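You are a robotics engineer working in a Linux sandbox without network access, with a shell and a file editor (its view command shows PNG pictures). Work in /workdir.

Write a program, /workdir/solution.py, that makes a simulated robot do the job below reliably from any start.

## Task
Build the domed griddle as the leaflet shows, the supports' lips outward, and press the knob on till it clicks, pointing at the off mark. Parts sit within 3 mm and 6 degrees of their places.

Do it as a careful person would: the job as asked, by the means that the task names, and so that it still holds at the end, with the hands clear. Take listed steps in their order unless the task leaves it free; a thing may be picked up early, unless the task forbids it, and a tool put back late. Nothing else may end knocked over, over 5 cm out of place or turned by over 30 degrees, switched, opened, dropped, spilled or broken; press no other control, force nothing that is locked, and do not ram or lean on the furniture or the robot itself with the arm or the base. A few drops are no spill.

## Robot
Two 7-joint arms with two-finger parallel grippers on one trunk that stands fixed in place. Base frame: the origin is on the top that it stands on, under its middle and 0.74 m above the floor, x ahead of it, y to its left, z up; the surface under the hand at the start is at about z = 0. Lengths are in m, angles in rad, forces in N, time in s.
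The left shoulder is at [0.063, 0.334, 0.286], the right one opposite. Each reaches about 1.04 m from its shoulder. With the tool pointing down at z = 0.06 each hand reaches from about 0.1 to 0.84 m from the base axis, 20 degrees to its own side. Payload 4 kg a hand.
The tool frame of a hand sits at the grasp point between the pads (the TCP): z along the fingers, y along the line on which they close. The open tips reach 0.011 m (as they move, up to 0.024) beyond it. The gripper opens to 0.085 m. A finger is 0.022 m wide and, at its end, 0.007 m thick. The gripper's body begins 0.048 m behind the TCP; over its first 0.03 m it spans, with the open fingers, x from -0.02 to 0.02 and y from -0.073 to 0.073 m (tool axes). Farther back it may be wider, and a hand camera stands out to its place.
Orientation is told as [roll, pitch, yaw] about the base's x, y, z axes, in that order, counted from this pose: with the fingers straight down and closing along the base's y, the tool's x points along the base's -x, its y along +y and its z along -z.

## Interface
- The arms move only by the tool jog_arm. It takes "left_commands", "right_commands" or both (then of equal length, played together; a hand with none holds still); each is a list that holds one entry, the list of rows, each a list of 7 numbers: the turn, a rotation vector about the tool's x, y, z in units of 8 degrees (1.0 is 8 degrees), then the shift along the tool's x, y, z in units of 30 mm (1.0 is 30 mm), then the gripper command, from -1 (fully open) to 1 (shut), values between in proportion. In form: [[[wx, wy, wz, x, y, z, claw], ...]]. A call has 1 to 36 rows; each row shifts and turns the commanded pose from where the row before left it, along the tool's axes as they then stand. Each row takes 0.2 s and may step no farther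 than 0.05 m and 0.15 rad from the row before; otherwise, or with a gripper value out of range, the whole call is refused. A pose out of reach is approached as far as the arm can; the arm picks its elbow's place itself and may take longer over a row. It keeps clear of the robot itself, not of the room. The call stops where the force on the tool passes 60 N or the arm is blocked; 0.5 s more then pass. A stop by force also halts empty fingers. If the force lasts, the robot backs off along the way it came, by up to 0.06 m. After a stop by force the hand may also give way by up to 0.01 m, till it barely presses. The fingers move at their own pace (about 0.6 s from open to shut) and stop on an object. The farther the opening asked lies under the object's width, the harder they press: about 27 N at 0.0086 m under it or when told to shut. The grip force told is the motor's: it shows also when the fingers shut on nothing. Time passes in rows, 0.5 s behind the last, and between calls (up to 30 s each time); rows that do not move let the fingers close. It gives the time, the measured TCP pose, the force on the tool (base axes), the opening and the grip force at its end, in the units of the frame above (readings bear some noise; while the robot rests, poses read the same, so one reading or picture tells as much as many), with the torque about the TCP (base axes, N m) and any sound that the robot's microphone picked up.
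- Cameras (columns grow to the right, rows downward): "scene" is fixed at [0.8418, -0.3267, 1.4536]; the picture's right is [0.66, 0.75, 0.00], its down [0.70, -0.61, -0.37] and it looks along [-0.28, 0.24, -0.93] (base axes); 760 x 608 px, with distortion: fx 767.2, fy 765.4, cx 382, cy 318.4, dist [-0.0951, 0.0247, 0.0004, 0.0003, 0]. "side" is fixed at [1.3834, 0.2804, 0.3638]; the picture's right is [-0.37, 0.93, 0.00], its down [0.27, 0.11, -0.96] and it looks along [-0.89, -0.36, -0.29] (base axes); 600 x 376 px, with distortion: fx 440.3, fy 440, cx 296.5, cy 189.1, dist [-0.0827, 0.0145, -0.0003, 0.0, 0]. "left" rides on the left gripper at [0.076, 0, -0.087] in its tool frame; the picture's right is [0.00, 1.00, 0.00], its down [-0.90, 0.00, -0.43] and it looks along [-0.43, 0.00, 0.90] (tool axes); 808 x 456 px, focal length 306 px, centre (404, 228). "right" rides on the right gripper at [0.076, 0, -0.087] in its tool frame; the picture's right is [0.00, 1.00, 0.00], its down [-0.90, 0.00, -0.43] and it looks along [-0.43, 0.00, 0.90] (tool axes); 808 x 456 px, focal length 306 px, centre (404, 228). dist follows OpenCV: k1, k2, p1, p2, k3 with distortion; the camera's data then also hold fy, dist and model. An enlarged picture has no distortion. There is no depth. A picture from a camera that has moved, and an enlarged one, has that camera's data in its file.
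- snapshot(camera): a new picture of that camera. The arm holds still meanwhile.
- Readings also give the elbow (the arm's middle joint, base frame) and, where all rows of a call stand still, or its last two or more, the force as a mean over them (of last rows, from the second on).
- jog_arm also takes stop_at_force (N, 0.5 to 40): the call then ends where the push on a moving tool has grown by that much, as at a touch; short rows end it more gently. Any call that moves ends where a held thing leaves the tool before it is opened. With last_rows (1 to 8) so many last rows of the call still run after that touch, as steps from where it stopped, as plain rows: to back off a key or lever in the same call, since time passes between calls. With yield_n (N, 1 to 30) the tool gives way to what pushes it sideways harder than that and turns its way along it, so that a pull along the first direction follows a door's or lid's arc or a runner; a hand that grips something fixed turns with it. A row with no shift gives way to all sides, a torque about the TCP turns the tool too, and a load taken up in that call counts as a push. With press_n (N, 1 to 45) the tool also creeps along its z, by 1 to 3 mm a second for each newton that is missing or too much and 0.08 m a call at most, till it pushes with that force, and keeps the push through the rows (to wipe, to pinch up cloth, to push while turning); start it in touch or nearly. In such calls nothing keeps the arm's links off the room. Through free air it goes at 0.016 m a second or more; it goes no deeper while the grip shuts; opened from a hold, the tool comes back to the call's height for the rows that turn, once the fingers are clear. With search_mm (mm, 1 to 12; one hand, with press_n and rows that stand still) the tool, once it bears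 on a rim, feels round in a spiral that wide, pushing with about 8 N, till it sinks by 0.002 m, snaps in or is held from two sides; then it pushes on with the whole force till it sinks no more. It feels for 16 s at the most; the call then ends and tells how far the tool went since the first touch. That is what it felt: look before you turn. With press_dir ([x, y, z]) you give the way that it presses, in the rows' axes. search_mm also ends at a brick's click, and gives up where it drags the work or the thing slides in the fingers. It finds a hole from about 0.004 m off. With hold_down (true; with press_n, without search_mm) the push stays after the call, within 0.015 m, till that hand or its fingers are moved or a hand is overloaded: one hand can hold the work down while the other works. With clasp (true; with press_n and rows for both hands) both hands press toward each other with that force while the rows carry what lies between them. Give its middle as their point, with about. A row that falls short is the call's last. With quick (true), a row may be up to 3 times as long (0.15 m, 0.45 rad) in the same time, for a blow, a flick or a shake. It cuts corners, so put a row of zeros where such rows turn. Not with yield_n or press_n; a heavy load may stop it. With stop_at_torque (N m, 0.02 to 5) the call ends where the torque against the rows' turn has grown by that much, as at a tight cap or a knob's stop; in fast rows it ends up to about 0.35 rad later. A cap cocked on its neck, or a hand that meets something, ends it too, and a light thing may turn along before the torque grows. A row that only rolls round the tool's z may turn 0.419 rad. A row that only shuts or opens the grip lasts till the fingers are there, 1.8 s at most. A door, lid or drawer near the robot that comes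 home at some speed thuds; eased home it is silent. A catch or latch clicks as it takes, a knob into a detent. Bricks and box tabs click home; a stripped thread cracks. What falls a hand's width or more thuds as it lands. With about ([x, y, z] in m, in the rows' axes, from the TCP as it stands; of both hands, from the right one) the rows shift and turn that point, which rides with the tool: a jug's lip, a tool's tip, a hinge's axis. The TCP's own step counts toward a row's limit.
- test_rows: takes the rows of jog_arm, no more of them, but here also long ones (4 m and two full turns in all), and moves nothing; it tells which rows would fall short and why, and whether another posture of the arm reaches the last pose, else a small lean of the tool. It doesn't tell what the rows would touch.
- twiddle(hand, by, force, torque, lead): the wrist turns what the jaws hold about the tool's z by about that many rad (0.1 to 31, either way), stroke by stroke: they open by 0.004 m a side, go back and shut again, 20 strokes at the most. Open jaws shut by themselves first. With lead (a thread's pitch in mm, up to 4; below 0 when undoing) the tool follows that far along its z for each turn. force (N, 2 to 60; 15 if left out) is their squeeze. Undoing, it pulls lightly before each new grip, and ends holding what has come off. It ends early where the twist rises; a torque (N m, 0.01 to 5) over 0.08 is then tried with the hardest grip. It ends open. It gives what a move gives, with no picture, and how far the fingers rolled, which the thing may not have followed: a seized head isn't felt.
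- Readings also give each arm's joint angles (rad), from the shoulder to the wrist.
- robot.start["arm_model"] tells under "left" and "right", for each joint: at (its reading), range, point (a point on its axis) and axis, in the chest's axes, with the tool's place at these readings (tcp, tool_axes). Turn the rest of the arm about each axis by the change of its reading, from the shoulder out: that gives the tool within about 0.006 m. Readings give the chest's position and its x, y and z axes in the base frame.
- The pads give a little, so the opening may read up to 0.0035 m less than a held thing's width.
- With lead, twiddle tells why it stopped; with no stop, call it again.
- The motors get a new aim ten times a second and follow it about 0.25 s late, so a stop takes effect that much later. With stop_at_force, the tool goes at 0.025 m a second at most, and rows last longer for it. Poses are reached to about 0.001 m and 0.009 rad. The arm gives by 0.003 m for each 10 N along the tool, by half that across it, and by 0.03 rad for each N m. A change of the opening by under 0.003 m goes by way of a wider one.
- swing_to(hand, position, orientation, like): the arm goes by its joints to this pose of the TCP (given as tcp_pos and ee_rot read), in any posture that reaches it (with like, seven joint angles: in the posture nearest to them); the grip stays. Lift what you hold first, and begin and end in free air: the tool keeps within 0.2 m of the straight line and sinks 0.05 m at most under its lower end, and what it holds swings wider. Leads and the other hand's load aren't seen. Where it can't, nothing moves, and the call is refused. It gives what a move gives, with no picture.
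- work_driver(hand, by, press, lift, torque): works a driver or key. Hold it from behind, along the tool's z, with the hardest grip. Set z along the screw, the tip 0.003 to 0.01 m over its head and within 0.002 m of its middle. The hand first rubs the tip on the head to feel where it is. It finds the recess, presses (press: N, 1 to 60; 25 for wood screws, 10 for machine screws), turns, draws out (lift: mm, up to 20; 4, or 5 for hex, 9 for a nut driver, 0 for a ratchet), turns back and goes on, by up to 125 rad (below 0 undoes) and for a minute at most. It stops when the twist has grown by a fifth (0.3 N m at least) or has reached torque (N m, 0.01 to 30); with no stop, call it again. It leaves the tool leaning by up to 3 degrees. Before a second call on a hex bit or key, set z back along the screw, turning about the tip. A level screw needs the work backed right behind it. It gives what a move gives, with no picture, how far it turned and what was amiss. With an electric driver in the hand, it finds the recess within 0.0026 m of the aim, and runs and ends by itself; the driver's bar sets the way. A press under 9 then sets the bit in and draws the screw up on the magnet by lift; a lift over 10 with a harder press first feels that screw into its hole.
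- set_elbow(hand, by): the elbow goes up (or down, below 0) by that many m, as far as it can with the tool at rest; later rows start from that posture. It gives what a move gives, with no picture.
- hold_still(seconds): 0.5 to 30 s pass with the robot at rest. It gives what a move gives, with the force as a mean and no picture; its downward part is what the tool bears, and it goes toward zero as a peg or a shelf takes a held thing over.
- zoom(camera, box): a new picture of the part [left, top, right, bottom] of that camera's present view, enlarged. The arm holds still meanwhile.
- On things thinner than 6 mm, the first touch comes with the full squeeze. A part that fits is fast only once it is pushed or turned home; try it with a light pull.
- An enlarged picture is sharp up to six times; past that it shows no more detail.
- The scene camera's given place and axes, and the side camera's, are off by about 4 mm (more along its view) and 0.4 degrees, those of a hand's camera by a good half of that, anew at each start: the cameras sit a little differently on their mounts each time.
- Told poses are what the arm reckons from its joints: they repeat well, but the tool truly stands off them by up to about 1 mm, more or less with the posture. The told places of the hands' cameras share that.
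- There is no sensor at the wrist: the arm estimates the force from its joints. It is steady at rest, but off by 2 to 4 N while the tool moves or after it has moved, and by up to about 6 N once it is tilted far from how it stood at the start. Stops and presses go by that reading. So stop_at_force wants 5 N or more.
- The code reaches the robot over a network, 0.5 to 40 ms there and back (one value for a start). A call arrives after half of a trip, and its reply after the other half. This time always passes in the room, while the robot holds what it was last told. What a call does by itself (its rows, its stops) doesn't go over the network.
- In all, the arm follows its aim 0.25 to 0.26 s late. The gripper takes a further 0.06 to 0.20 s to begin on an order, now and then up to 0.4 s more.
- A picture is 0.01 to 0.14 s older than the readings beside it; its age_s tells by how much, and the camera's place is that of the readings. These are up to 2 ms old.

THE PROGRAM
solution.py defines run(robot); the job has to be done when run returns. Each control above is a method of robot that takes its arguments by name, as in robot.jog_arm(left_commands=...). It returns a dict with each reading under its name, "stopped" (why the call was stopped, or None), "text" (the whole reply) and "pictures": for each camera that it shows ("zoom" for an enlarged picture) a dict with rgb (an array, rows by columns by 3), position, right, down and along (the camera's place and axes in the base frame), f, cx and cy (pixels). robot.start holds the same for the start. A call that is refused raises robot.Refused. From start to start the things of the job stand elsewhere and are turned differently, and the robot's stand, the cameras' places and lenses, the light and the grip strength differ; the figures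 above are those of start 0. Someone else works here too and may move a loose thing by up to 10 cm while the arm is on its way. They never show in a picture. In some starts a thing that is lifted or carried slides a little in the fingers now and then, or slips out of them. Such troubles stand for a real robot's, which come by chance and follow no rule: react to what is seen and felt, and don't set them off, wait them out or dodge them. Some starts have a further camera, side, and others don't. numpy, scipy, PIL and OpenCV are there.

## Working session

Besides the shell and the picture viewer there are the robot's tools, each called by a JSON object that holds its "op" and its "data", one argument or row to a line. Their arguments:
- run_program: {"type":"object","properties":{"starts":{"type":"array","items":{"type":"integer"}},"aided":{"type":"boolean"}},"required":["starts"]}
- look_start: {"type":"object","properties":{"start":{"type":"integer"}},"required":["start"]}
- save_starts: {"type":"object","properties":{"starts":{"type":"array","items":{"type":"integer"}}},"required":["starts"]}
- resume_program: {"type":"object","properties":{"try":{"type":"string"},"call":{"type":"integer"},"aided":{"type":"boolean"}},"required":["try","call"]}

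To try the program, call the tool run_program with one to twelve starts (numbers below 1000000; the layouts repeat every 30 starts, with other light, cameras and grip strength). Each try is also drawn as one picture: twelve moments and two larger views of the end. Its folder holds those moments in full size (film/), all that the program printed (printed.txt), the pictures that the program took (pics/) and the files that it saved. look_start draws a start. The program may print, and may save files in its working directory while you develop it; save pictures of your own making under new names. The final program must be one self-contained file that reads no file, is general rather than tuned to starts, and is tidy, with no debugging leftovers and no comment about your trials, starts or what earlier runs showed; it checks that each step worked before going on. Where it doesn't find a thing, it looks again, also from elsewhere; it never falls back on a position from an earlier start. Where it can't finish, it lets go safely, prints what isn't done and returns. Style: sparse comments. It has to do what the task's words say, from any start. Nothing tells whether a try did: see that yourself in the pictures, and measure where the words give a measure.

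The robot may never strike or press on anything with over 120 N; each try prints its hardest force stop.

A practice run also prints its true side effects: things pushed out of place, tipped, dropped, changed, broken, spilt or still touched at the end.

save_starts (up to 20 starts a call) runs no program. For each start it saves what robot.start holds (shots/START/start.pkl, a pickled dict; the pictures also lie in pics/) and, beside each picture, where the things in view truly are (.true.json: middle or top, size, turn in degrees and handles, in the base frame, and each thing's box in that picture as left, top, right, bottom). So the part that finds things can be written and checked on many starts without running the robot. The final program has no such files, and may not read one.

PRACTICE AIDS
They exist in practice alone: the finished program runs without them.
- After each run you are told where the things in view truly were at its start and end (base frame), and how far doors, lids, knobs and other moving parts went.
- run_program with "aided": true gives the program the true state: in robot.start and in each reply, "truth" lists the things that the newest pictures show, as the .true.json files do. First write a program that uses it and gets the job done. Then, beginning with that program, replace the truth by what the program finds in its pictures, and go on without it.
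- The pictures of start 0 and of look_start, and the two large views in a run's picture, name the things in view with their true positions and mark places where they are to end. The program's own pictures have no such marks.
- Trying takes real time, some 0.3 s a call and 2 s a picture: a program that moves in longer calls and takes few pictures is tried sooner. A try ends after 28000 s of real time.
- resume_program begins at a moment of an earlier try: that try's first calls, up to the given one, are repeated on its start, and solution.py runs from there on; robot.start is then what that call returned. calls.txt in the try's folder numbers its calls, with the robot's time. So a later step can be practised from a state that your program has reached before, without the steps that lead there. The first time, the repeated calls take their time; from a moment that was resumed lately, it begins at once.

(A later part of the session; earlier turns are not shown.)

```bash
cd /workdir && cat src/d_view.py src/e_find.py
```

```text
# ---------------------------------------------------------------- pictures


class View:
    """A picture with its camera. Blockers are (shape, pose) pairs that may stand in front of things."""

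    def __init__(self, picture, fix=None, tool=None):
        self.rgb = np.ascontiguousarray(picture["rgb"])
        axes = np.array([picture["right"], picture["down"], picture["along"]], float).T
        self.told = frame(picture["position"], Rotation.from_matrix(axes).as_matrix())
        self.pose = self.told if fix is None else self.told @ fix
        self.focal = np.array([picture["f"], picture.get("fy", picture["f"])])
        self.centre = np.array([picture["cx"], picture["cy"]]) - 0.5
        self.dist = np.array(picture.get("dist", np.zeros(5)), float)
        self.size = np.array(self.rgb.shape[1::-1])
        self.clear = np.ones(self.rgb.shape[:2], "u1")
        self.tool, self.blockers, self.blurred, self.colours = tool, [], {}, {}

    @property
    def eye(self):
        return self.pose[:3, 3]

    def bend(self, r2):
        r2 = np.minimum(r2, 1.5)
        return 1 + r2 * (self.dist[0] + r2 * self.dist[1])

    def pixels(self, local):
        flat = local[..., :2] / np.maximum(local[..., 2:], 1e-3)
        return flat * self.bend((flat**2).sum(-1, keepdims=True)) * self.focal + self.centre

    def project(self, points):
        return self.pixels(apply(inv(self.pose), points))

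    def on_level(self, pixels, z):
        flat = bent = (np.asarray(pixels, float) - self.centre) / self.focal
        for _ in range(5):
            flat = bent / self.bend((flat**2).sum(-1, keepdims=True))
        ray = np.concatenate([flat, np.ones_like(flat[..., :1])], -1) @ self.pose[:3, :3].T
        return self.eye + ray * (z - self.eye[2]) / np.minimum(ray[..., 2:], -1e-3)

    def holds(self, pixels, border=2):
        return ((pixels > border) & (pixels < self.size - 1 - border)).all(-1)

    def scale(self, point):
        """Pixels to the metre at that point."""
        return self.focal[0] / max((point - self.eye) @ self.pose[:3, 2], 0.02)

    def draw(self, image, solids, value, shrink=1, corner=0):
        for solid in solids:
            local = apply(inv(self.pose), solid)
            local = local[local[:, 2] > 0.015]
            if len(local) > 2:
                pixels = (self.pixels(local).clip(-3e4, 3e4) + 0.5) / shrink - 0.5 - corner
                cv2.fillConvexPoly(image, cv2.convexHull(np.int32(16 * pixels)), value, shift=4)
        return image

    def unblocked(self, points):
        pixels = self.project(points)
        free = self.holds(pixels, 4) & (sample(self.clear, pixels) > 0)
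        for shape, T in self.blockers:
            free &= ~shape.hides(apply(inv(T), self.eye), apply(inv(T), points))
        return free

    def smooth(self, sigma):
        sigma = round(2 * sigma) / 2
        if sigma not in self.blurred:
            self.blurred[sigma] = cv2.GaussianBlur(np.log(self.rgb.astype("f4") + 25), (0, 0), sigma)
        return self.blurred[sigma]


def sample(image, pixels):
    flat = np.asarray(pixels, "f4").reshape(-1, 2)
    grid = np.resize(flat, (len(flat) // 1024 + 1, 1024, 2))
    values = cv2.remap(image, grid, None, cv2.INTER_LINEAR, borderMode=cv2.BORDER_REPLICATE)
    return values.reshape(-1, *image.shape[2:])[: len(flat)].reshape(*np.shape(pixels)[:-1], *image.shape[2:])


def edge_samples(shape, T, view):
    """The shape's edge points that this view shows, with their pixels and the edges' normals there."""
    shown = shape.edges(apply(inv(T), view.eye))
    points = apply(T, shape.points[shown])
    pixels = view.project(points)
    step = view.project(points + 1e-4 * shape.tangents[shown] @ T[:3, :3].T) - pixels
    keep = view.unblocked(points) & (np.linalg.norm(step, axis=1) > 2.5e-5 * view.scale(T[:3, 3]))
    return shape.points[shown][keep], pixels[keep], unit(step[keep, ::-1]) * [1, -1]


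def nearest_edges(view, pixels, normals, reach):
    """For each pixel: the offset to the likeliest edge along its normal, and that edge's strength (0 to 1)."""
    sigma = float(np.clip(reach / 7, 1, 4))
    step = sigma / 2
    offsets = np.arange(-np.ceil(reach / step) - 2, np.ceil(reach / step) + 3) * step
    line = pixels[:, None] + offsets[:, None] * normals[:, None]
    along = 1.5 * sigma * normals[:, None, ::-1] * [1, -1]
    profile = sum(sample(view.smooth(sigma), line + k * along) for k in (-1, 0, 1)) / 3
    slope = np.linalg.norm(profile[:, 2:] - profile[:, :-2], axis=2)
    before, here, after, offsets = slope[:, :-2], slope[:, 1:-1], slope[:, 2:], offsets[2:-2]
    strength = here**2 / (here**2 + 0.04**2) * ((here > before) & (here >= after))
    best = (strength * here**0.25 * np.exp(-1.5 * (offsets / reach) ** 2)).argmax(1)
    pick = np.arange(len(pixels)), best
    fine = (before[pick] - after[pick]) / np.minimum(before[pick] - 2 * here[pick] + after[pick], -1e-9) / 2
    return offsets[best] + step * fine.clip(-1, 1), strength[pick]


def nudge(x):
    return frame(x[:3], turn(x[3:6]))


def fit_edges(shapes, views, poses, spread, reaches):
    """Finds the numbers x, each expected within its spread, that lay each shape's edges on those of its view.

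    poses(x) gives the shapes' poses. Returns x and the share of the edges that were matched.
    """
    spread = np.asarray(spread, float)
    x, share = np.zeros(len(spread)), 0.0
    for reach in reaches:
        matches = []
        for shape, view, T in zip(shapes, views, poses(x)):
            points, pixels, normals = edge_samples(shape, T, view)
            scale = view.scale(apply(T, shape.middle))
            within = max(reach * scale, 2.0)
            offset, strength = nearest_edges(view, pixels, normals, within) if len(points) else ([], [])
            matches.append((points, normals, (pixels * normals).sum(1) + offset, strength, within, scale))
        strength = np.concatenate([m[3] for m in matches])
        if len(strength) < 25:
            return x, 0.0
        within = np.concatenate([np.full(len(m[0]), m[4]) for m in matches])
        near = np.concatenate([np.full(len(m[0]), max(0.0005 * m[5], 0.8)) for m in matches])

        def misses(y):
            return np.concatenate([(v.project(apply(T, m[0])) * m[1]).sum(1) - m[2]
                                   for v, T, m in zip(views, poses(y), matches)])

        miss = misses(x)
        slopes = np.array([misses(x + d) - miss for d in np.diag(spread) * 1e-3]).T * 1e3
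        change = np.zeros(len(x))
        for soft in (0.8, 0.5, 0.3, 0.2, 0.2):
            weight = strength / (1 + ((miss + slopes @ change) / (soft * within)) ** 2) ** 2 / (4 * within) ** 2
            weighted = slopes.T * weight * 8
            change = -np.linalg.solve(weighted @ slopes + np.eye(len(x)), weighted @ miss + x / spread)
        x = x + change * spread
        share = float(np.mean(strength * (np.abs(miss + slopes @ change) < near)))
    return x, share


COARSE = (0.005, 0.004, 0.003, 0.002, 0.0013, 0.0008, 0.0006)
FINE = COARSE[3:]
ROUGH = (0.012, 0.008, 0.005, 0.003)


def fit_pose(shape, T, views, spread, reaches=COARSE):
    """Refines T by shifts and turns along the base's axes (spread: six numbers) about the shape's middle."""
    pivot = frame(apply(T, shape.middle))
    local, count = inv(pivot) @ T, len(views)
    x, share = fit_edges([shape] * count, views, lambda y: [pivot @ nudge(y) @ local] * count, spread, reaches)
    return pivot @ nudge(x) @ local, share


def fit_round(shape, T, views, spread, step):
    """The best of several fits that begin a step off T, shifted or turned."""
    starts = [shifted(T @ frame(yaw=side * step / shape.radius), by)
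              for side in (0, 1, -1) for by in (0, *circle(step, 0, 4 if side else 6))]
    return max((fit_pose(shape, U, views, spread, ROUGH[1:] + FINE) for U in starts), key=lambda fit: fit[1])


# ---------------------------------------------------------------- finding things by colour

# Mean and spread of red over green, blue over green and brightness (logarithms), counted from the table's.
COLOURS = {
    "blue": ((0.0, 0.0, -0.1), (0.06, 0.06, 0.45)),
    "pale": ((0.17, -0.16, 0.1), (0.06, 0.07, 0.3)),
    "dark": ((0.18, -0.16, -1.0), (0.08, 0.09, 0.3)),
    "red": ((0.9, -0.15, -0.9), (0.25, 0.12, 0.4)),
    "brass": ((0.4, -1.05, -0.35), (0.12, 0.25, 0.45)),
    "wood": ((0.42, -0.48, -0.2), (0.08, 0.1, 0.35)),
}


def tints(rgb):
    red, green, blue = cv2.split(np.log(cv2.GaussianBlur(rgb, (3, 3), 0).astype("f4") + 8))
    return cv2.merge([red - green, blue - green, green])


def table_tint(view):
    """The table's tint in a wide picture, or None if too little of it shows."""
    seen = tints(view.rgb)[::3, ::3][view.clear[::3, ::3] > 0]
    seen = seen[seen[:, 2] > np.percentile(seen[:, 2], 90) - 0.9]
    blue = seen[:, 1] - seen[:, 0]
    low, high = np.percentile(blue, [8, 96])
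    return np.median(seen[blue > high - 0.13], 0) if high - low > 0.25 else None


def sort_colours(view, table):
    """Gives each pixel a vote from -1 to 1 for each colour."""
    tint = tints(view.rgb) - table
    odds = [1 / (1 + (((tint - np.float32(mean)) / np.float32(spread)) ** 2).sum(-1) / 6) ** 4
            for mean, spread in COLOURS.values()]
    total = sum(odds) + 1e-12
    view.colours = {name: 2 * p / total - 1 for name, p in zip(COLOURS, odds)}


def votes(views, colour, points):
    """The views' joint vote for that colour at the points; 0 where none sees them."""
    total, weights = 0, 0.03
    for view in views:
        pixels = view.project(points)
        weight = view.holds(pixels) * sample(view.clear, pixels) * unit(view.eye - points)[..., 2].clip(0) ** 3
        total, weights = total + weight * sample(view.colours[colour], pixels), weights + weight
    return np.float32(total / weights)


def patch(xs, ys, z, counts=(5, 5)):
    return corners(np.linspace(*xs, counts[0]), np.linspace(*ys, counts[1]), [z])


def border(half, z, count=8):
    return np.vstack([patch((-half[0], half[0]), (-half[1], half[1]), z, c) for c in ((count, 2), (2, count))])


def round_probes(colour, inner, outer, z):
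    return [(colour, 0.55, circle(inner, z, 12)), (colour, -0.3, circle(outer, z, 16)),
            ("blue", 0.15, circle(outer, z, 16))]


# For each kind: the turn after which it looks the same, and level patches as (colour, weight, points).
PROBES = {
    "table": (PI, [("blue", 0.25, border(TABLE_HALF - 0.012, 0, 16)), ("blue", 0.15, border(TABLE_HALF - 0.06, 0)),
                   ("blue", -0.3, border(TABLE_HALF + 0.012, 0, 16)), ("blue", -0.3, border(TABLE_HALF + 0.06, 0))]),
    "leaflet": (2 * PI, [("pale", 0.25, patch((-0.2, 0.2), (-0.088, -0.088), 0.018, (12, 1))),
                         ("blue", -0.25, patch((-0.2, 0.2), (-0.06, -0.06), 0.066, (12, 1))),
                         ("blue", -0.15, patch((-0.2, 0.2), (-0.02, -0.02), 0.135, (12, 1))),
                         ("blue", 0.15, patch((-0.2, 0.2), (-0.115, -0.115), 0, (12, 1))),
                         ("blue", 0.2, patch((-0.225, 0.225), (-0.095, -0.06), 0.03, (2, 4)))]),
    "base": (2 * PI, [("pale", 0.3, patch((-0.104, 0.104), (-0.062, 0.128), PLATE, (6, 6))),
                      ("dark", 0.25, patch((-0.09, 0.09), (-0.126, -0.086), PLATE, (8, 3))),
                      ("dark", 0.15, np.array([apply(T, 0.008 * X) for T in SOCKETS]) + 0.05 * Z),
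                      ("blue", 0.3, border(PLATE_HALF + 0.022, 0.02))]),
    "dome": (PI, [("dark", 0.45, circle(0.085, 0.025, 16)), ("blue", 0.25, circle(0.122, 0.005, 16)),
                  ("wood", 0.3, patch((-0.13, 0.13), (-0.026, 0.026), 0.025, (2, 5)))]),
    "rack": (PI, [("wood", 0.65, patch((-0.072, 0.072), (-0.01, 0.01), 0.016, (10, 2))),
                  ("wood", -0.35, border((0.092, 0.03), 0.016))]),
    "body": (0, round_probes("pale", 0.021, 0.04, 0.028)),
    "ring": (0, round_probes("brass", 0.021, 0.038, 0.02)),
    "cap": (0, round_probes("dark", 0.021, 0.038, 0.015)),
    "knob": (0, round_probes("dark", 0.009, 0.026, 0.017)),
    "support": (0, [("red", 1.0, circle(0.004, 0.025, 8))]),
}


def scan(kind, views, centre, half, cell, allowed=None, count=1):
    """The likeliest poses of a thing in a square round centre, as (score, pose), the best first."""
    period, probes = PROBES[kind]
    size = max(np.linalg.norm(points[:, :2], axis=1).max() for _, _, points in probes)
    pad, n = int(size / cell) + 2, 2 * int(half / cell) + 1
    steps = (np.arange(n + 2 * pad) - n // 2 - pad) * cell
    grid = np.stack(np.meshgrid(centre[0] + steps, centre[1] + steps, [0]), -1)[:, :, 0]
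    maps = {}
    for colour, _, points in probes:
        if (colour, points[0, 2]) not in maps:
            maps[colour, points[0, 2]] = votes(views, colour, grid + points[0, 2] * Z)
    grid = grid[pad:-pad, pad:-pad]
    best, best_yaw = np.full((n, n), -1, "f4"), np.zeros((n, n))
    for yaw in np.linspace(0, period, int(period * size / cell / 1.5) + 1, endpoint=False):
        score = np.zeros((n, n), "f4")
        for colour, weight, points in probes:
            image = maps[colour, points[0, 2]]
            cells = np.round(points @ turn(-yaw * Z) / cell).astype(int) + pad
            score += weight / len(points) * sum(image[j:j + n, i:i + n] for i, j, _ in cells)
        if allowed:
            score[~allowed(grid, yaw)] = -1
        best_yaw[score > best] = yaw
        best = np.maximum(best, score)
    best = cv2.GaussianBlur(best, (3, 3), 0.6)
    found = []
    for _ in range(count):
        at = np.unravel_index(best.argmax(), best.shape)
        found.append((float(best[at]), frame(grid[at], yaw=best_yaw[at])))
        best[np.linalg.norm(grid - grid[at], axis=-1) < max(size, 0.032)] = -1
    return found


def leaning_dome(views, near, random):
    """The likeliest pose of a dome that may lean on something, bred from ever closer random guesses."""
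    bars = patch((-0.13, 0.13), (-0.028, 0.028), 0.022, (2, 7))
    beside = np.vstack([bars * [0.87, 1, 1], bars * [1.13, 1, 1], patch((-0.13, 0.13), (-0.043, 0.043), 0.022, (2, 2))])
    probes = (("dark", 0.25, circle(0.09, 0.012, 24)), ("dark", -0.2, circle(0.11, 0.005, 24)),
              ("wood", 0.4, bars), ("wood", -0.15, beside))
    spread, best = np.array([0.04, 0.04, 0.04, 0.25, 0.25, 0.4]), np.array([[*near[:2, 3], 0.05, 0, 0, yaw_of(near)]])
    for k in range(14):
        x = random.normal(random.choice(best, 4000), spread * 0.78**k)
        x[:, 2:5] = x[:, 2:5].clip((0, -0.6, -0.6), (0.12, 0.6, 0.6))
        poses = np.tile(np.eye(4), (len(x), 1, 1))
        poses[:, :3, :3], poses[:, :3, 3] = Rotation.from_euler("xyz", x[:, 3:]).as_matrix(), x[:, :3]
        score = sum(w * votes(views, colour, apply_each(poses, points)).mean(1) for colour, w, points in probes)
        best = x[np.argsort(-score)[:100]]
    return poses[score.argmax()]


# ---------------------------------------------------------------- small parts from close by

PAINT = {"body": "pale", "ring": "brass", "cap": "dark", "knob": "dark", "support": "red"}
LEVEL = (0.004, 0.004, 0.0003, 0.002, 0.002, 0.03)
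RESTING = (0.003, 0.003, 0.0004, 0.01, 0.01, 0.2)
SEATED = (0.002, 0.002, 0.0004, 0.03, 0.03, 0.1)
HELD = (0.003, 0.003, 0.003, 0.02, 0.02, 0.02)
CAMERA_PLAY = (0.001, 0.001, 0.001, 0.004, 0.004, 0.004)
LEANING = (0.003, 0.003, 0.004, 0.2, 0.2, 0.2)
# The ways in which each part can lie, as turns in degrees.
ROLLS = {
    "body": (0 * X, 90 * X, 180 * X, 56 * X),
    "ring": (0 * X, 90 * X, 180 * X),
    "cap": (0 * X, 90 * X, 180 * X),
    "knob": (0 * X, 90 * X, 180 * X),
    "support": (0 * X, 90 * X, -90 * X, 90 * Y, -90 * Y),
}
# The turns in which a disc, or a support, can lean on something.
LEANS = (tuple(angle * X for angle in (20, 40, 70, 110, 140, 160)),
         tuple(angle * axis for angle in (25, 50, 70, 110, 130) for axis in (X, -X, Y, -Y)))


class Sighting(SimpleNamespace):
    """A pose, with the shares of colour and of edges that speak for it."""

    def __bool__(self):
        return bool(self.edges > 0.35 and self.colour > -0.65 and max(self.colour, 0) + 2.5 * self.edges > 1.4)


def rests(kind, at, roll, step):
    """The part, rolled, lying on a level with its middle over the point; turned round in steps of degrees."""
    shape, R = SHAPES[kind], turn(np.radians(roll))
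    middle = shape.middle * [kind != "body", 1, 1]
    lying = frame(np.r_[-(R @ middle)[:2], -(shape.vertices @ R[2]).min()], R)
    return [frame(at, yaw=np.radians(yaw)) @ lying for yaw in range(0, 360, step)]


class Matcher:
    """Lays a part's outline and edges over a shrunk view, to see where they agree with it."""

    def __init__(self, kind, view, at, within):
        self.kind, self.shape, self.view = kind, SHAPES[kind], view
        self.shrink = max(1, round(view.scale(at) / 1300))
        self.scale = view.scale(at) / self.shrink
        self.pad = round((within + 0.1) * self.scale)
        small = [cv2.resize(image, None, fx=1 / self.shrink, fy=1 / self.shrink, interpolation=cv2.INTER_AREA)
                 for image in (view.colours[PAINT[kind]] * view.clear, view.smooth(0.5 + 0.5 * self.shrink))]
        dx, dy = (cv2.Sobel(small[1], -1, *order, scale=1 / 8) for order in ((1, 0), (0, 1)))
        power = (dx**2 + dy**2).sum(-1)
        self.vote, self.lines = np.pad(small[0], self.pad), []
        for angle in np.arange(8) * PI / 8:
            across = ((dx * np.float32(np.cos(angle)) + dy * np.float32(np.sin(angle))) ** 2).sum(-1)
            lines = (across / (power + 1e-9)) ** 4 * power / (power + 0.025**2)
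            self.lines.append(np.pad(cv2.GaussianBlur(lines, (0, 0), 0.8), self.pad))

    def slide(self, T, within):
        """The best place for the pose within that distance on its level: score, colour share, pose."""
        view, shape, reach = self.view, self.shape, round(within * self.scale)
        pixels = (view.project(apply(T, shape.vertices)) + 0.5) / self.shrink - 0.5
        low, high = np.int32(pixels.min(0)) - 4, np.int32(pixels.max(0)) + 5
        (left, top), (right, bottom) = low + self.pad - reach, high + self.pad + reach
        _, pixels, normals = edge_samples(shape, T, view)
        if min(left, top) < 0 or right > self.vote.shape[1] or bottom > self.vote.shape[0] or len(pixels) < 25:
            return -1.0, 0.0, T
        stamp = view.draw(np.zeros((high - low)[::-1], "f4"), [apply(T, s) for s in shape.solids], 1, self.shrink, low)
        rim = 0.4 * (cv2.dilate(stamp, np.ones((5, 5))) - stamp)
        colour = cv2.matchTemplate(self.vote[top:bottom, left:right], stamp - rim, cv2.TM_CCORR) - rim.sum()
        cells = np.round((pixels + 0.5) / self.shrink - 0.5).astype(int) + self.pad - reach
        ways = np.round(np.arctan2(normals[:, 1], normals[:, 0]) * 8 / PI).astype(int) % 8
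        n = 2 * reach + 1
        edges = sum(self.lines[k][j:j + n, i:i + n] for (i, j), k in zip(cells, ways))
        worth = (0.5 if self.kind == "support" else 0.06) / (shape.radius * self.scale) ** 2
        score = (edges - 0.25 * len(cells)) / len(shape.points) + worth * colour
        j, i = np.unravel_index(score.argmax(), score.shape)
        middle = apply(T, shape.middle)
        moved = view.on_level(view.project(middle) + np.array([i - reach, j - reach]) * self.shrink, middle[2])
        return score[j, i], colour[j, i] / stamp.sum(), shifted(T, moved - middle)


def pointer_light(view, T):
    """How much brighter a knob's pointer shows than its flanks, in units of a fair contrast; 1 if it is turned away."""
    if unit(view.eye - T[:3, 3]) @ T[:3, 2] < 0.3:
        return 1
    stripe, flanks = (patch((-x, x), (0.004, 0.012), POINTER[0, 2], (n, 6)) for x, n in ((0.0015, 5), (0.004, 2)))
    light, dark = (sample(view.smooth(1), view.project(apply(T, points))).mean() for points in (stripe, flanks))
    return (light - dark) / 0.2


def identify(kind, views, poses, within, spread=RESTING, intrusion=lambda T: 0):
    """The best of the poses, each slid over the last view and then fitted to all of them.

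    intrusion(T) tells how deep the part would be in other things.
    """
    shape, tried, best = SHAPES[kind], [], Sighting(score=-9, colour=0, edges=0, pose=poses[0])
    matchers = [Matcher(kind, view, apply(poses[0], shape.middle), within) for view in views]

    def score(T):
        marked = sum(np.clip(pointer_light(view, T) - 1, -1, 1) for view in views if kind == "knob")
        return sum(matcher.slide(T, 0.001)[0] for matcher in matchers) + 0.02 * (T[2, 2] > 0.9) + 0.05 * marked

    def spin_score(T):
        return pointer_light(views[-1], T) if kind == "knob" else matchers[-1].slide(T, 0)[0]

    for _, _, T in sorted((matchers[-1].slide(T, within) for T in poses), key=lambda f: -f[0] - 0.02 * f[2][2, 2]):
        fresh = len(tried) < (7 if kind == "support" else 4) and all(apart(T, U)[1] > 0.5 for U in tried)
        if fresh and intrusion(T) < 0.003 + spread[2]:
            tried.append(T)
            T = fit_pose(shape, matchers[-1].slide(T, 0.003)[2], views, spread, COARSE[2:])[0]
            if kind in ("body", "knob"):
                spun = [U for yaw in np.radians(range(0, 360, 5)) if intrusion(U := T @ frame(yaw=yaw)) < 0.003]
                T = max(spun, key=spin_score, default=T)
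            T, share = fit_pose(shape, T, views, spread, FINE)
            if score(T) > best.score and intrusion(T) < 0.003:
                best = Sighting(score=score(T), colour=matchers[-1].slide(T, 0)[1], edges=share, pose=T)
    return best
```

```bash
cd /workdir && cat src/j_rig.py src/k_worker.py; cat devhook.py; cat build.sh lg.sh; ls; ls runs 2>/dev/null | tail -30
```

```text
# ---------------------------------------------------------------- the robot


class Rig:
    """The robot's controls and cameras, spoken to in poses."""

    def __init__(self, robot):
        self.robot, self.state = robot, robot.start
        self.arms = {hand: Arm(self.state["arm_model"][hand], self.state["chest position"]) for hand in HANDS}
        self.lenses = {hand: View(self.state["pictures"][hand]) for hand in HANDS}
        self.claws, self.held = dict.fromkeys(HANDS, -1.0), dict.fromkeys(HANDS)
        self.aims = {hand: self.tool(hand) for hand in HANDS}
        self.fixes, self.tints, self.heard = {}, {}, ""

    def tool(self, hand):
        axes = Rotation.from_euler("xyz", self.state[hand + "_ee_rot"]).as_matrix() @ TOOL_DOWN
        return frame(self.state[hand + "_tcp_pos"], axes)

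    def joints(self, hand):
        return np.array(self.state[hand + "_joint angles"], float)

    def gap(self, hand):
        return float(np.clip(self.state[hand + "_finger_gap"], 0, 0.085))

    def loads(self):
        return {hand: load for hand, load in self.held.items() if load}

    def call(self, control, **arguments):
        """Works a control; returns why it stopped, if it did."""
        try:
            self.state = getattr(self.robot, control)(**arguments)
        except self.robot.Refused as refusal:
            raise Refusal(f"{control} was refused: {refusal}") from None
        self.heard += str(self.state.get("heard", ""))
        for hand, load in self.loads().items():
            if self.gap(hand) < 0.0025:
                self.held[hand], self.aims = None, {hand: self.tool(hand) for hand in HANDS}
                raise Slip(f"the {load.thing.kind} slipped out of the fingers", self.tool(hand)[:3, 3])
        return self.state["stopped"]

    def commands(self, paths):
        commands = {}
        for hand, poses in paths.items():
            steps = [inv(A) @ B for A, B in zip([self.aims[hand], *poses], poses)]
            rows = [np.r_[np.degrees(turn_vector(S[:3, :3])) / 8, S[:3, 3] / 0.03, self.claws[hand]] for S in steps]
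            commands[hand + "_commands"] = [np.array(rows).tolist()]
        return commands

    def reaches(self, paths):
        return "fall short" not in self.robot.test_rows(**self.commands(paths))["text"]

    def jog(self, paths, **options):
        """Takes each hand through its poses, one a row; returns why it stopped, if it did."""
        for first in range(0, len(next(iter(paths.values()))), 36):
            chunks = {hand: poses[first:first + 36] for hand, poses in paths.items()}
            stopped = self.call("jog_arm", **self.commands(chunks), **options)
            for hand, poses in chunks.items():
                distance, angle = apart(poses[-1], self.tool(hand))
                astray = stopped or "press_n" in options or distance > 0.004 or angle > 0.03
                self.aims[hand] = self.tool(hand) if astray else poses[-1]
            if stopped:
                return stopped
        return None

    def move_together(self, ways, stride=0.04, rest=0, **options):
        """Takes each hand along straight lines through its poses, all in step."""
        paths = {hand: [self.aims[hand]] for hand in ways}
        for goals in zip(*ways.values()):
            count = max(len(line(path[-1], goal, stride)) for path, goal in zip(paths.values(), goals))
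            for path, goal in zip(paths.values(), goals):
                path += [between(path[-1], goal, (k + 1) / count) for k in range(count)]
        return self.jog({hand: path[1:] + path[-1:] * rest for hand, path in paths.items()}, **options)

    def move(self, hand, *poses, **options):
        return self.move_together({hand: poses}, **options)

    def press(self, hand, force, **options):
        self.jog({hand: [self.aims[hand]] * 6}, press_n=force, press_dir=(-self.tool(hand)[2, :3]).tolist(), **options)

    def settle(self, hand, T):
        """Brings the tool onto T, and corrects the aim where the arm stays off it."""
        for _ in range(3):
            if self.move(hand, T, stride=0.01, rest=2):
                raise Trouble("the hand met something")
            distance, angle = apart(self.tool(hand), T)
            if distance < 0.0006 and angle < 0.012:
                return
            self.aims[hand] = between(T, self.tool(hand), 0.7)

    def fingers(self, gaps):
        """Opens each hand to its gap; 0 shuts it."""
        self.claws.update({hand: float(np.clip(1 - gap / 0.0425, -1, 1)) for hand, gap in gaps.items()})
        if self.move_together({hand: () for hand in gaps}, rest=1):
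            self.move_together({hand: () for hand in gaps}, rest=1)

    def swing(self, hand, goal):
        """Goes to a posture along the straight line of the joints, in legs short enough to stay on it."""
        arm, start = self.arms[hand], self.joints(hand)
        way = arm.chain(np.linspace(start, goal, 12))[2][:, :3, 3]
        bulge = np.linalg.norm(way - np.linspace(way[0], way[-1], 12), axis=1).max()
        if bulge > 0.14 or way[:, 2].min() < min(way[0, 2], way[-1, 2]) - 0.03:
            self.swing(hand, (start + goal) / 2)
            self.swing(hand, goal)
        elif np.abs(goal - start).max() > 0.01:
            T = arm.tool(goal)
            stopped = self.call("swing_to", hand=hand, position=T[:3, 3].tolist(), like=goal.tolist(),
                                orientation=Rotation.from_matrix(T[:3, :3] @ TOOL_DOWN).as_euler("xyz").tolist())
            self.aims[hand] = self.tool(hand)
            if stopped:
                arm.shunned.append(goal)
                raise Trouble(stopped)

    def view(self, camera, picture, wide=True):
        """The picture as a view, with the arms blanked out and the colours sorted."""
        view = View(picture, self.fixes.get(camera), self.tool(camera) if camera in HANDS else None)
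        solids = []
        for hand, arm in self.arms.items():
            centres, radii = arm.balls(arm.chain(self.joints(hand))[0])
            solids += [c + 1.15 * r * BALL for c, r in zip(centres[0], radii)]
            if hand == camera:
                solids += [apply(view.tool, s) for s in hand_outline(self.gap(hand))]
            else:
                centres, radii = hand_balls(self.gap(hand))
                solids += [c + (r + 0.012) * BALL for c, r in zip(apply(self.tool(hand), centres), radii)]
        view.draw(view.clear, solids, 0)
        tint = table_tint(view) if wide else None
        if tint is not None:
            self.tints[camera] = tint
        if camera in self.tints:
            sort_colours(view, self.tints[camera])
        else:
            view.colours = dict.fromkeys(COLOURS, np.zeros(view.clear.shape, "f4"))
        return view

    def snapshot(self, camera):
        return self.view(camera, self.robot.snapshot(camera=camera)["pictures"][camera])

    def zoom(self, hand, points, margin):
        """An enlarged view that takes in the points with that margin (m) round them."""
        lens = self.lenses[hand]
        lens.pose = self.tool(hand) @ frame(CAMERA_AT, CAMERA_AXES) @ self.fixes.get(hand, np.eye(4))
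        pixels = lens.project(np.vstack([points + margin * way for way in BALL]))
        low, high = pixels.min(0), pixels.max(0)
        size = lens.size * np.clip(((high - low) / lens.size).max(), 1 / 6, 1)
        corner = np.clip((low + high - size) / 2, 0, lens.size - size)
        box = [int(v) for v in (*corner, *(corner + size))]
        return self.view(hand, self.robot.zoom(camera=hand, box=box)["pictures"]["zoom"], wide=False)


# ---------------------------------------------------------------- getting about


class Mover:
    """Moves the arms about the room."""

    def __init__(self, robot):
        self.rig = Rig(robot)
        self.room = Room(self.rig)

    def travel(self, hand, goal):
        """Takes the arm to a posture; False if there is no way."""
        rig, arm = self.rig, self.rig.arms[hand]
        for _ in range(4):
            route = self.room.route(hand, goal)
            if route is None:
                break
            try:
                for q in route:
                    rig.swing(hand, q)
                    if q is not goal and np.abs(np.subtract(*arm.chain([q, rig.joints(hand)])[0])).max() > 0.02:
                        break
                else:
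                    return True
            except Refusal:
                break
        arm.shunned.append(goal)
        return False

    def park(self, hand, way, stay):
        """Takes the arm out of the other one's postures: those on its way, and most of all those of its stay."""
        for _ in range(3):
            goal = self.room.parking(hand, way, stay)
            if np.abs(goal - self.rig.joints(hand)).max() < 0.2 or self.travel(hand, goal):
                return True
        return False

    def reach(self, hand, goal, *later):
        """Like travel, with the other arm making way, also for the postures that are to follow."""
        room, idle, stay = self.room, other(hand), np.array([goal, *later])
        way = np.linspace(self.rig.joints(hand), goal, 6)
        if room.arms_apart(hand, way[1:]).min() < 0.06 or room.arms_apart(hand, stay).min() < 0.1:
            if not self.park(idle, way, stay) and not self.rig.held[hand]:
                self.park(hand, *[self.rig.joints(idle)[None]] * 2)
                self.park(idle, np.linspace(self.rig.joints(hand), goal, 6), stay)
        return self.travel(hand, goal)

    def go(self, hand, goal, *later):
        if not self.reach(hand, goal, *later):
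            raise Trouble(f"the {hand} arm has no free way")

    def visit(self, point, distance, hands=HANDS, unlike=()):
        """Brings a hand's camera to bear on the point, from another side than the given views; returns that hand."""
        options = []
        for hand in hands:
            q, cost = self.room.lookouts(hand, point, distance)
            axes = self.rig.arms[hand].chain(q)[2][:, :3, 0]
            cost = cost + sum(2 * (axes @ view.tool[:3, 0] - 0.1).clip(0) for view in unlike)
            options += [(c, hand, posture) for c, posture in zip(cost, q)]
        for _, hand, q in sorted(options, key=lambda option: option[0])[:40:10]:
            if self.reach(hand, q):
                return hand
        raise Trouble("a place can't be looked at")




# ================= dev tracing =================
import pickle, time, traceback
np.set_printoptions(precision=4, suppress=True, linewidth=200)
LOG = open("log.txt", "w")
DEV = SimpleNamespace(truth={}, rig=None, n=0, views=[], calls=0)
def log(*a):
    print(f"[{DEV.calls:3d} {DEV.rig.state['clock'] if DEV.rig else 0:6.1f}]", *a, file=LOG, flush=True)
def mm(v): return np.round(np.array(v) * 1e3, 1)
def ps(T): return f"{mm(T[:3,3])} yaw{np.degrees(yaw_of(T)):.1f} up{np.round(T[2,:3],2)}"
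class Spy:
    def __init__(s, robot): s.robot = robot; s.start = robot.start; s.Refused = robot.Refused; s.note(robot.start)
    def note(s, r):
        for t in r.get("truth", []) or []:
            k = t["name"].split()[-1]
            L = DEV.truth.setdefault(k, [])
            L[:] = [u for u in L if k == "support" and np.linalg.norm(np.array(u["centre"]) - t["centre"]) > 0.01] + [t]
    def __getattr__(s, name):
        def f(**k):
            DEV.calls += 1
            try: r = getattr(s.robot, name)(**k)
            except s.robot.Refused as e: log("REFUSED", name, e, {a: np.round(b, 2) for a, b in k.items() if a in ("position", "like")}, k.get("hand"), [DEV.rig.joints(h) for h in HANDS]); raise
            s.note(r)
            if name == "test_rows": log("  . test", r["text"][:200])
            elif name not in ("zoom", "snapshot"):
                hs = [h for h in HANDS if h + "_commands" in k or k.get("hand") == h]
                o = {a: b for a, b in k.items() if "commands" not in a and a not in ("position", "orientation", "like", "hand", "press_dir")}
                n = max([len(k[h + "_commands"][0]) for h in HANDS if h + "_commands" in k] + [0])
                log("  .", name[:5], n, *[f"{a[:5]}={b}" for a, b in o.items()], *[f"{h[0]}{mm(r[h+'_tcp_pos'])} F{np.round(r[h+'_ft_force'],1)} g{r[h+'_finger_gap']}" for h in hs],
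                    f"dq{np.abs(np.array(k['like'])-r[k['hand']+'_joint angles']).max():.2f}" if "like" in k else "", "STOP " + r["stopped"].split(";")[0][8:110].replace("the force on the tool changed by as much as was asked", "touch") if r["stopped"] else "", "HEARD " + str(r["heard"]) if r.get("heard") else "",
                    *[l[:200] for l in r["text"].split("\n") if not l.startswith(("left", "right", "clock", "chest", "heard", "stopped")) and l.strip()], *[l[:200] for l in r["text"].split("\n") if "short" in l])
            return r
        return f
def versus(kind, T):
    c = apply(T, SHAPES[kind].middle); L = DEV.truth.get(kind, [])
    if not L: return ""
    t = min(L, key=lambda t: np.linalg.norm(c - t["centre"]))
    return f" ERR{mm(c - t['centre'])} dyaw{np.degrees(wrap(yaw_of(T) - np.radians(t['yaw']))):.1f} tilt{t['tilt']}"
def trace(owner, name, show=None):
    f = getattr(owner, name) if owner else globals()[name]
    def g(*a, **k):
        t0 = time.process_time()
        if not show: log(">", name, *[x.kind if isinstance(x, Thing) else x for x in a[1:] if isinstance(x, (Thing, str))])
        try: r = f(*a, **k)
        except Trouble as e: log("!", name, e); raise
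        except Exception: log("!!!", traceback.format_exc()); raise
        if show: log(name, show(r, *a, **k), f"{time.process_time()-t0:.1f}s")
        return r
    setattr(owner, name, g) if owner else globals().__setitem__(name, g)
def draw_fit(tag, shape, T, view):
    im = view.rgb.copy(); im[view.clear == 0] = im[view.clear == 0] // 4 * 3 + np.array([0, 0, 60], "u1")
    for u in edge_samples(shape, T, view)[1]: cv2.circle(im, (int(u[0] * 16), int(u[1] * 16)), 12, (0, 255, 0), -1, cv2.LINE_AA, 4)
    DEV.n += 1; cv2.imwrite(f"f{DEV.calls:03d}_{DEV.n:03d}_{tag}.jpg", im[..., ::-1], [cv2.IMWRITE_JPEG_QUALITY, 88])
def kind_of(shape): return [k for k, s in SHAPES.items() if s is shape][0]
_view = Rig.view
def dump_things(): return [(t.kind, t.pose, None if t.seat is None else [s is t.seat for s in SEATS[t.kind]].index(True)) for t in DEV.room.things]
def view(self, camera, picture, wide=True):
    DEV.rig = self; v = DEV.last = _view(self, camera, picture, wide); v.tag = DEV.calls
    pic = {k: x for k, x in picture.items() if k != "rgb"}
    DEV.views.append(dict(call=DEV.calls, camera=camera, pic=pic, png=cv2.imencode(".png", picture["rgb"])[1], clear=cv2.imencode(".png", v.clear)[1], fix=self.fixes.get(camera), tool=v.tool, tint=self.tints.get(camera), wide=wide,
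                          held={h: (l.thing.kind, l.grip) for h, l in self.held.items() if l}, things=dump_things(), table=DEV.room.table, walls=DEV.room.walls, q={h: self.joints(h) for h in HANDS}, truth={k: list(x) for k, x in DEV.truth.items()}))
    return v
Rig.view = view
_room = Room.__init__
def room_init(self, rig): _room(self, rig); DEV.room = self; DEV.rig = rig
Room.__init__ = room_init
def show_examine(r, s, thing, views, *a, **k):
    draw_fit("ex_" + thing.kind, thing.shape, r.pose, views[-1])
    return f"{thing.kind} {bool(r)} col{r.colour:.2f} edg{r.edges:.2f} {ps(r.pose)}{versus(thing.kind, r.pose)}"
trace(Finder, "examine", show_examine)
def show_base(r, s, views, *a, **k):
    b = s.room.one("base"); draw_fit("base", b.shape, b.pose, views[-1]); return f"{ps(b.pose)}{versus('base', b.pose)} share{DEV.share:.2f}"
trace(Finder, "measure_base", show_base)
_fe = fit_edges
def fit_edges(*a, **k):
    r = _fe(*a, **k); DEV.share = r[1]; DEV.x = r[0]; return r
_fp = fit_round
def fit_round(shape, T, views, *a, **k):
    r = _fp(shape, T, views, *a, **k)
    log(kind_of(shape), "fit", ps(r[0]), versus(kind_of(shape), r[0]), f"share{r[1]:.2f}")
    if shape is SHAPES["dome"]:
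        for v in views: draw_fit("dome", shape, r[0], v)
    return r
_id = identify
def identify(*a, **k): DEV.seen = _id(*a, **k); return DEV.seen
_cal = Finder.calibrate
def cal(s, hand):
    new = hand not in s.rig.fixes; _cal(s, hand)
    if new: log("calibrate", hand, mm(DEV.x[:3]), np.degrees(DEV.x[3:6]), f"share{DEV.share:.2f}", ps(s.room.one("base").pose), versus("base", s.room.one("base").pose))
Finder.calibrate = cal
def show_held(r, s, hand, view, *a, **k):
    l = s.rig.held[hand]; draw_fit("held_" + l.thing.kind, l.thing.shape, view.tool @ l.grip, view)
    return f"{l.thing.kind} change {r[0]*1e3:.1f}mm {np.degrees(r[1]):.1f}deg {versus(l.thing.kind, view.tool @ l.grip)}"
trace(Job, "in_hand", show_held)
trace(None, "plan_move", lambda r, room, t, goal, *a, **k: f"{t.kind} " + (f"{r.hand} goal{ps(r.goal)} c{r.cost:.1f} w{r.width} lean{np.degrees(np.arccos(-0.99999*(t.pose @ r.tool)[2,2])):.0f} q{np.round(r.start,2)}" if r else "NONE"))
for n in ("plan_carry", "plan_drag"): trace(None, n, lambda r, *a, **k: "NONE" if not r else f"c{r.cost:.1f} {ps(r.goal)} " + " ".join(f"{h} w{g.width} lean{np.degrees(np.arccos(-0.99999*g.tool[2,2])):.0f} q{np.round(g.track[0],2)}..{np.round(g.track[-1],2)}" for h, g in r.grips.items()))
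_route = Room.route
def route(s, hand, goal):
    t0 = time.process_time(); r = _route(s, hand, goal)
    if r is None or len(r) > 1: log("route", hand, r and len(r), f"{time.process_time()-t0:.1f}s")
    return r
Room.route = route
trace(Rig, "settle", lambda r, s, hand, T, *a: f"{mm(s.tool(hand)[:3,3]-T[:3,3])} {np.round(np.degrees(turn_vector(s.tool(hand)[:3,:3] @ T[:3,:3].T)),2)}")
_spot = Finder.spot
def spot(s, views):
    n = len(s.room.things); _spot(s, views)
    for t in s.room.things[n:]: log("spotted", t.kind, ps(t.pose), versus(t.kind, t.pose))
Finder.spot = spot
def show_sits(r, s, thing, *a):
    draw_fit("sits_" + thing.kind, thing.shape, DEV.seen.pose, DEV.last)
    return f"{thing.kind} {r} off {ps(inv(s.room.one('base').pose @ thing.seat) @ DEV.seen.pose)} col{DEV.seen.colour:.2f} edg{DEV.seen.edges:.2f}{versus(thing.kind, DEV.seen.pose)}"
trace(Job, "sits", show_sits)
trace(Job, "lower", lambda r, s, hand, tool, *a: f"{r} {mm(s.rig.tool(hand)[:3,3]-tool[:3,3])}")
trace(Job, "carry", lambda r, s, *a, **k: " ".join(f"q{np.round(s.rig.joints(h),2)}" for h in HANDS))
for n in ("fit_part", "fit_dome", "take", "set_down", "check", "inspect", "ease_down"): trace(Job, n)
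for n in ("study", "comb", "forget"): trace(Finder, n)
FORCE = 0.0
DOME_SLIP = False
_carry = Job.carry
def carry(s, *poses, **k):
    if DOME_SLIP and len(s.rig.loads()) == 2 and len(poses) == 2 and not hasattr(DEV, "domed"):
        DEV.domed = True; _carry(s, poses[0], between(poses[0], poses[1], DEV.rng.choice([0.05, 0.3, 0.6, 0.95])))
        DEV.pending = HANDS[DEV.rng.integers(2)]; drop(s.rig)
    return _carry(s, *poses, **k)
Job.carry = carry
_take = Job.take
def take(s, plan, replan):
    plan = _take(s, plan, replan)
    if not hasattr(DEV, "rng"): DEV.rng = np.random.default_rng(int(s.rig.robot.start["pictures"]["scene"]["rgb"].astype(int).sum())); DEV.forced = []
    if DEV.rng.random() < FORCE and DEV.forced.count(plan.thing.kind) < 1 + (plan.thing.kind == "support"):
        DEV.forced.append(plan.thing.kind); DEV.pending = plan.hand
        if DEV.rng.random() < 0.55: drop(s.rig)
    return plan
def drop(rig):
    hand, DEV.pending = DEV.pending, None; log("FORCED DROP", rig.held[hand].thing.kind, mm(rig.tool(hand)[:3, 3]))
    rig.robot.robot.jog_arm(**{hand + "_commands": [[[0] * 6 + [max(-1, 1 - (rig.gap(hand) + 0.02) / 0.0425)]] * 3]})
    rig.robot.robot.jog_arm(**{hand + "_commands": [[[0] * 6 + [1]]]}); DEV.calls += 2
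    rig.move(hand, rig.aims[hand], rest=1)
_swing = Rig.swing
def swing(s, hand, goal):
    if getattr(DEV, "pending", None) == hand and s.held[hand]:
        DEV.pending = None; _swing(s, hand, s.joints(hand) + DEV.rng.uniform(0.3, 1) * (goal - s.joints(hand))); DEV.pending = hand; drop(s)
    _swing(s, hand, goal)
Rig.swing = swing
Job.take = take
_run = run
def run(robot):
    try: _run(Spy(robot))
    except Exception: log(traceback.format_exc()); print(traceback.format_exc()[-600:])
    finally:
        pickle.dump(DEV.views, open("views.pkl", "wb")); print("calls", DEV.calls, "clock", DEV.rig.state["clock"])
#!/bin/sh
cd /workdir; cat src/*.py > solution.py
[ "$1" = dev ] && cat devhook.py >> solution.py
python3 -m py_compile solution.py && rm -rf __pycache__
#!/bin/sh
# lg.sh run from to : log lines between call numbers
awk -v a=$2 -v b=$3 '{n=substr($0,2,3)+0} n>=a && n<=b' runs/$1/log.txt | grep -v "examine.*False.*edg0.[012]" | sed -e 's/  */ /g; s/\[ /[/g; s/ \]/]/g; s/^\[\([0-9]*\) [0-9.]*\]/\1/; s/ up\[-\?0\. -\?0\. 1\.\]//; s/ [0-9.]*s$//; s/ q\[.*//' | cut -c1-${4:-170}
alltruth.txt
build.sh
byc.py
dev.py
devhook.py
drops.py
e1.py
ed.py
endcheck.py
exp.py
fake.py
fix.npy
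geo.pkl
geo.py
geo2.py
geo3.py
harness.py
held.py
lg.sh
lib0.py
mont.py
pics
reg.py
regshow.py
replay.py
runs
shots
slips.py
solution.py
src
start0
stats.py
t.py
t1.py
t10.py
t2.py
t3.py
t4.py
t5.py
t6.py
t7.py
t8.py
t9.py
v
027_start121
027_start122
027_start123
027_start124
027_start125
028_start123
029_start119
029_start123
030_start126
030_start127
030_start128
030_start129
030_start131
030_start132
030_start133
030_start134
030_start135
030_start136
030_start153
031_start137
031_start138
031_start139
031_start140
031_start142
031_start143
031_start144
031_start145
031_start146
031_start147
031_start148
```

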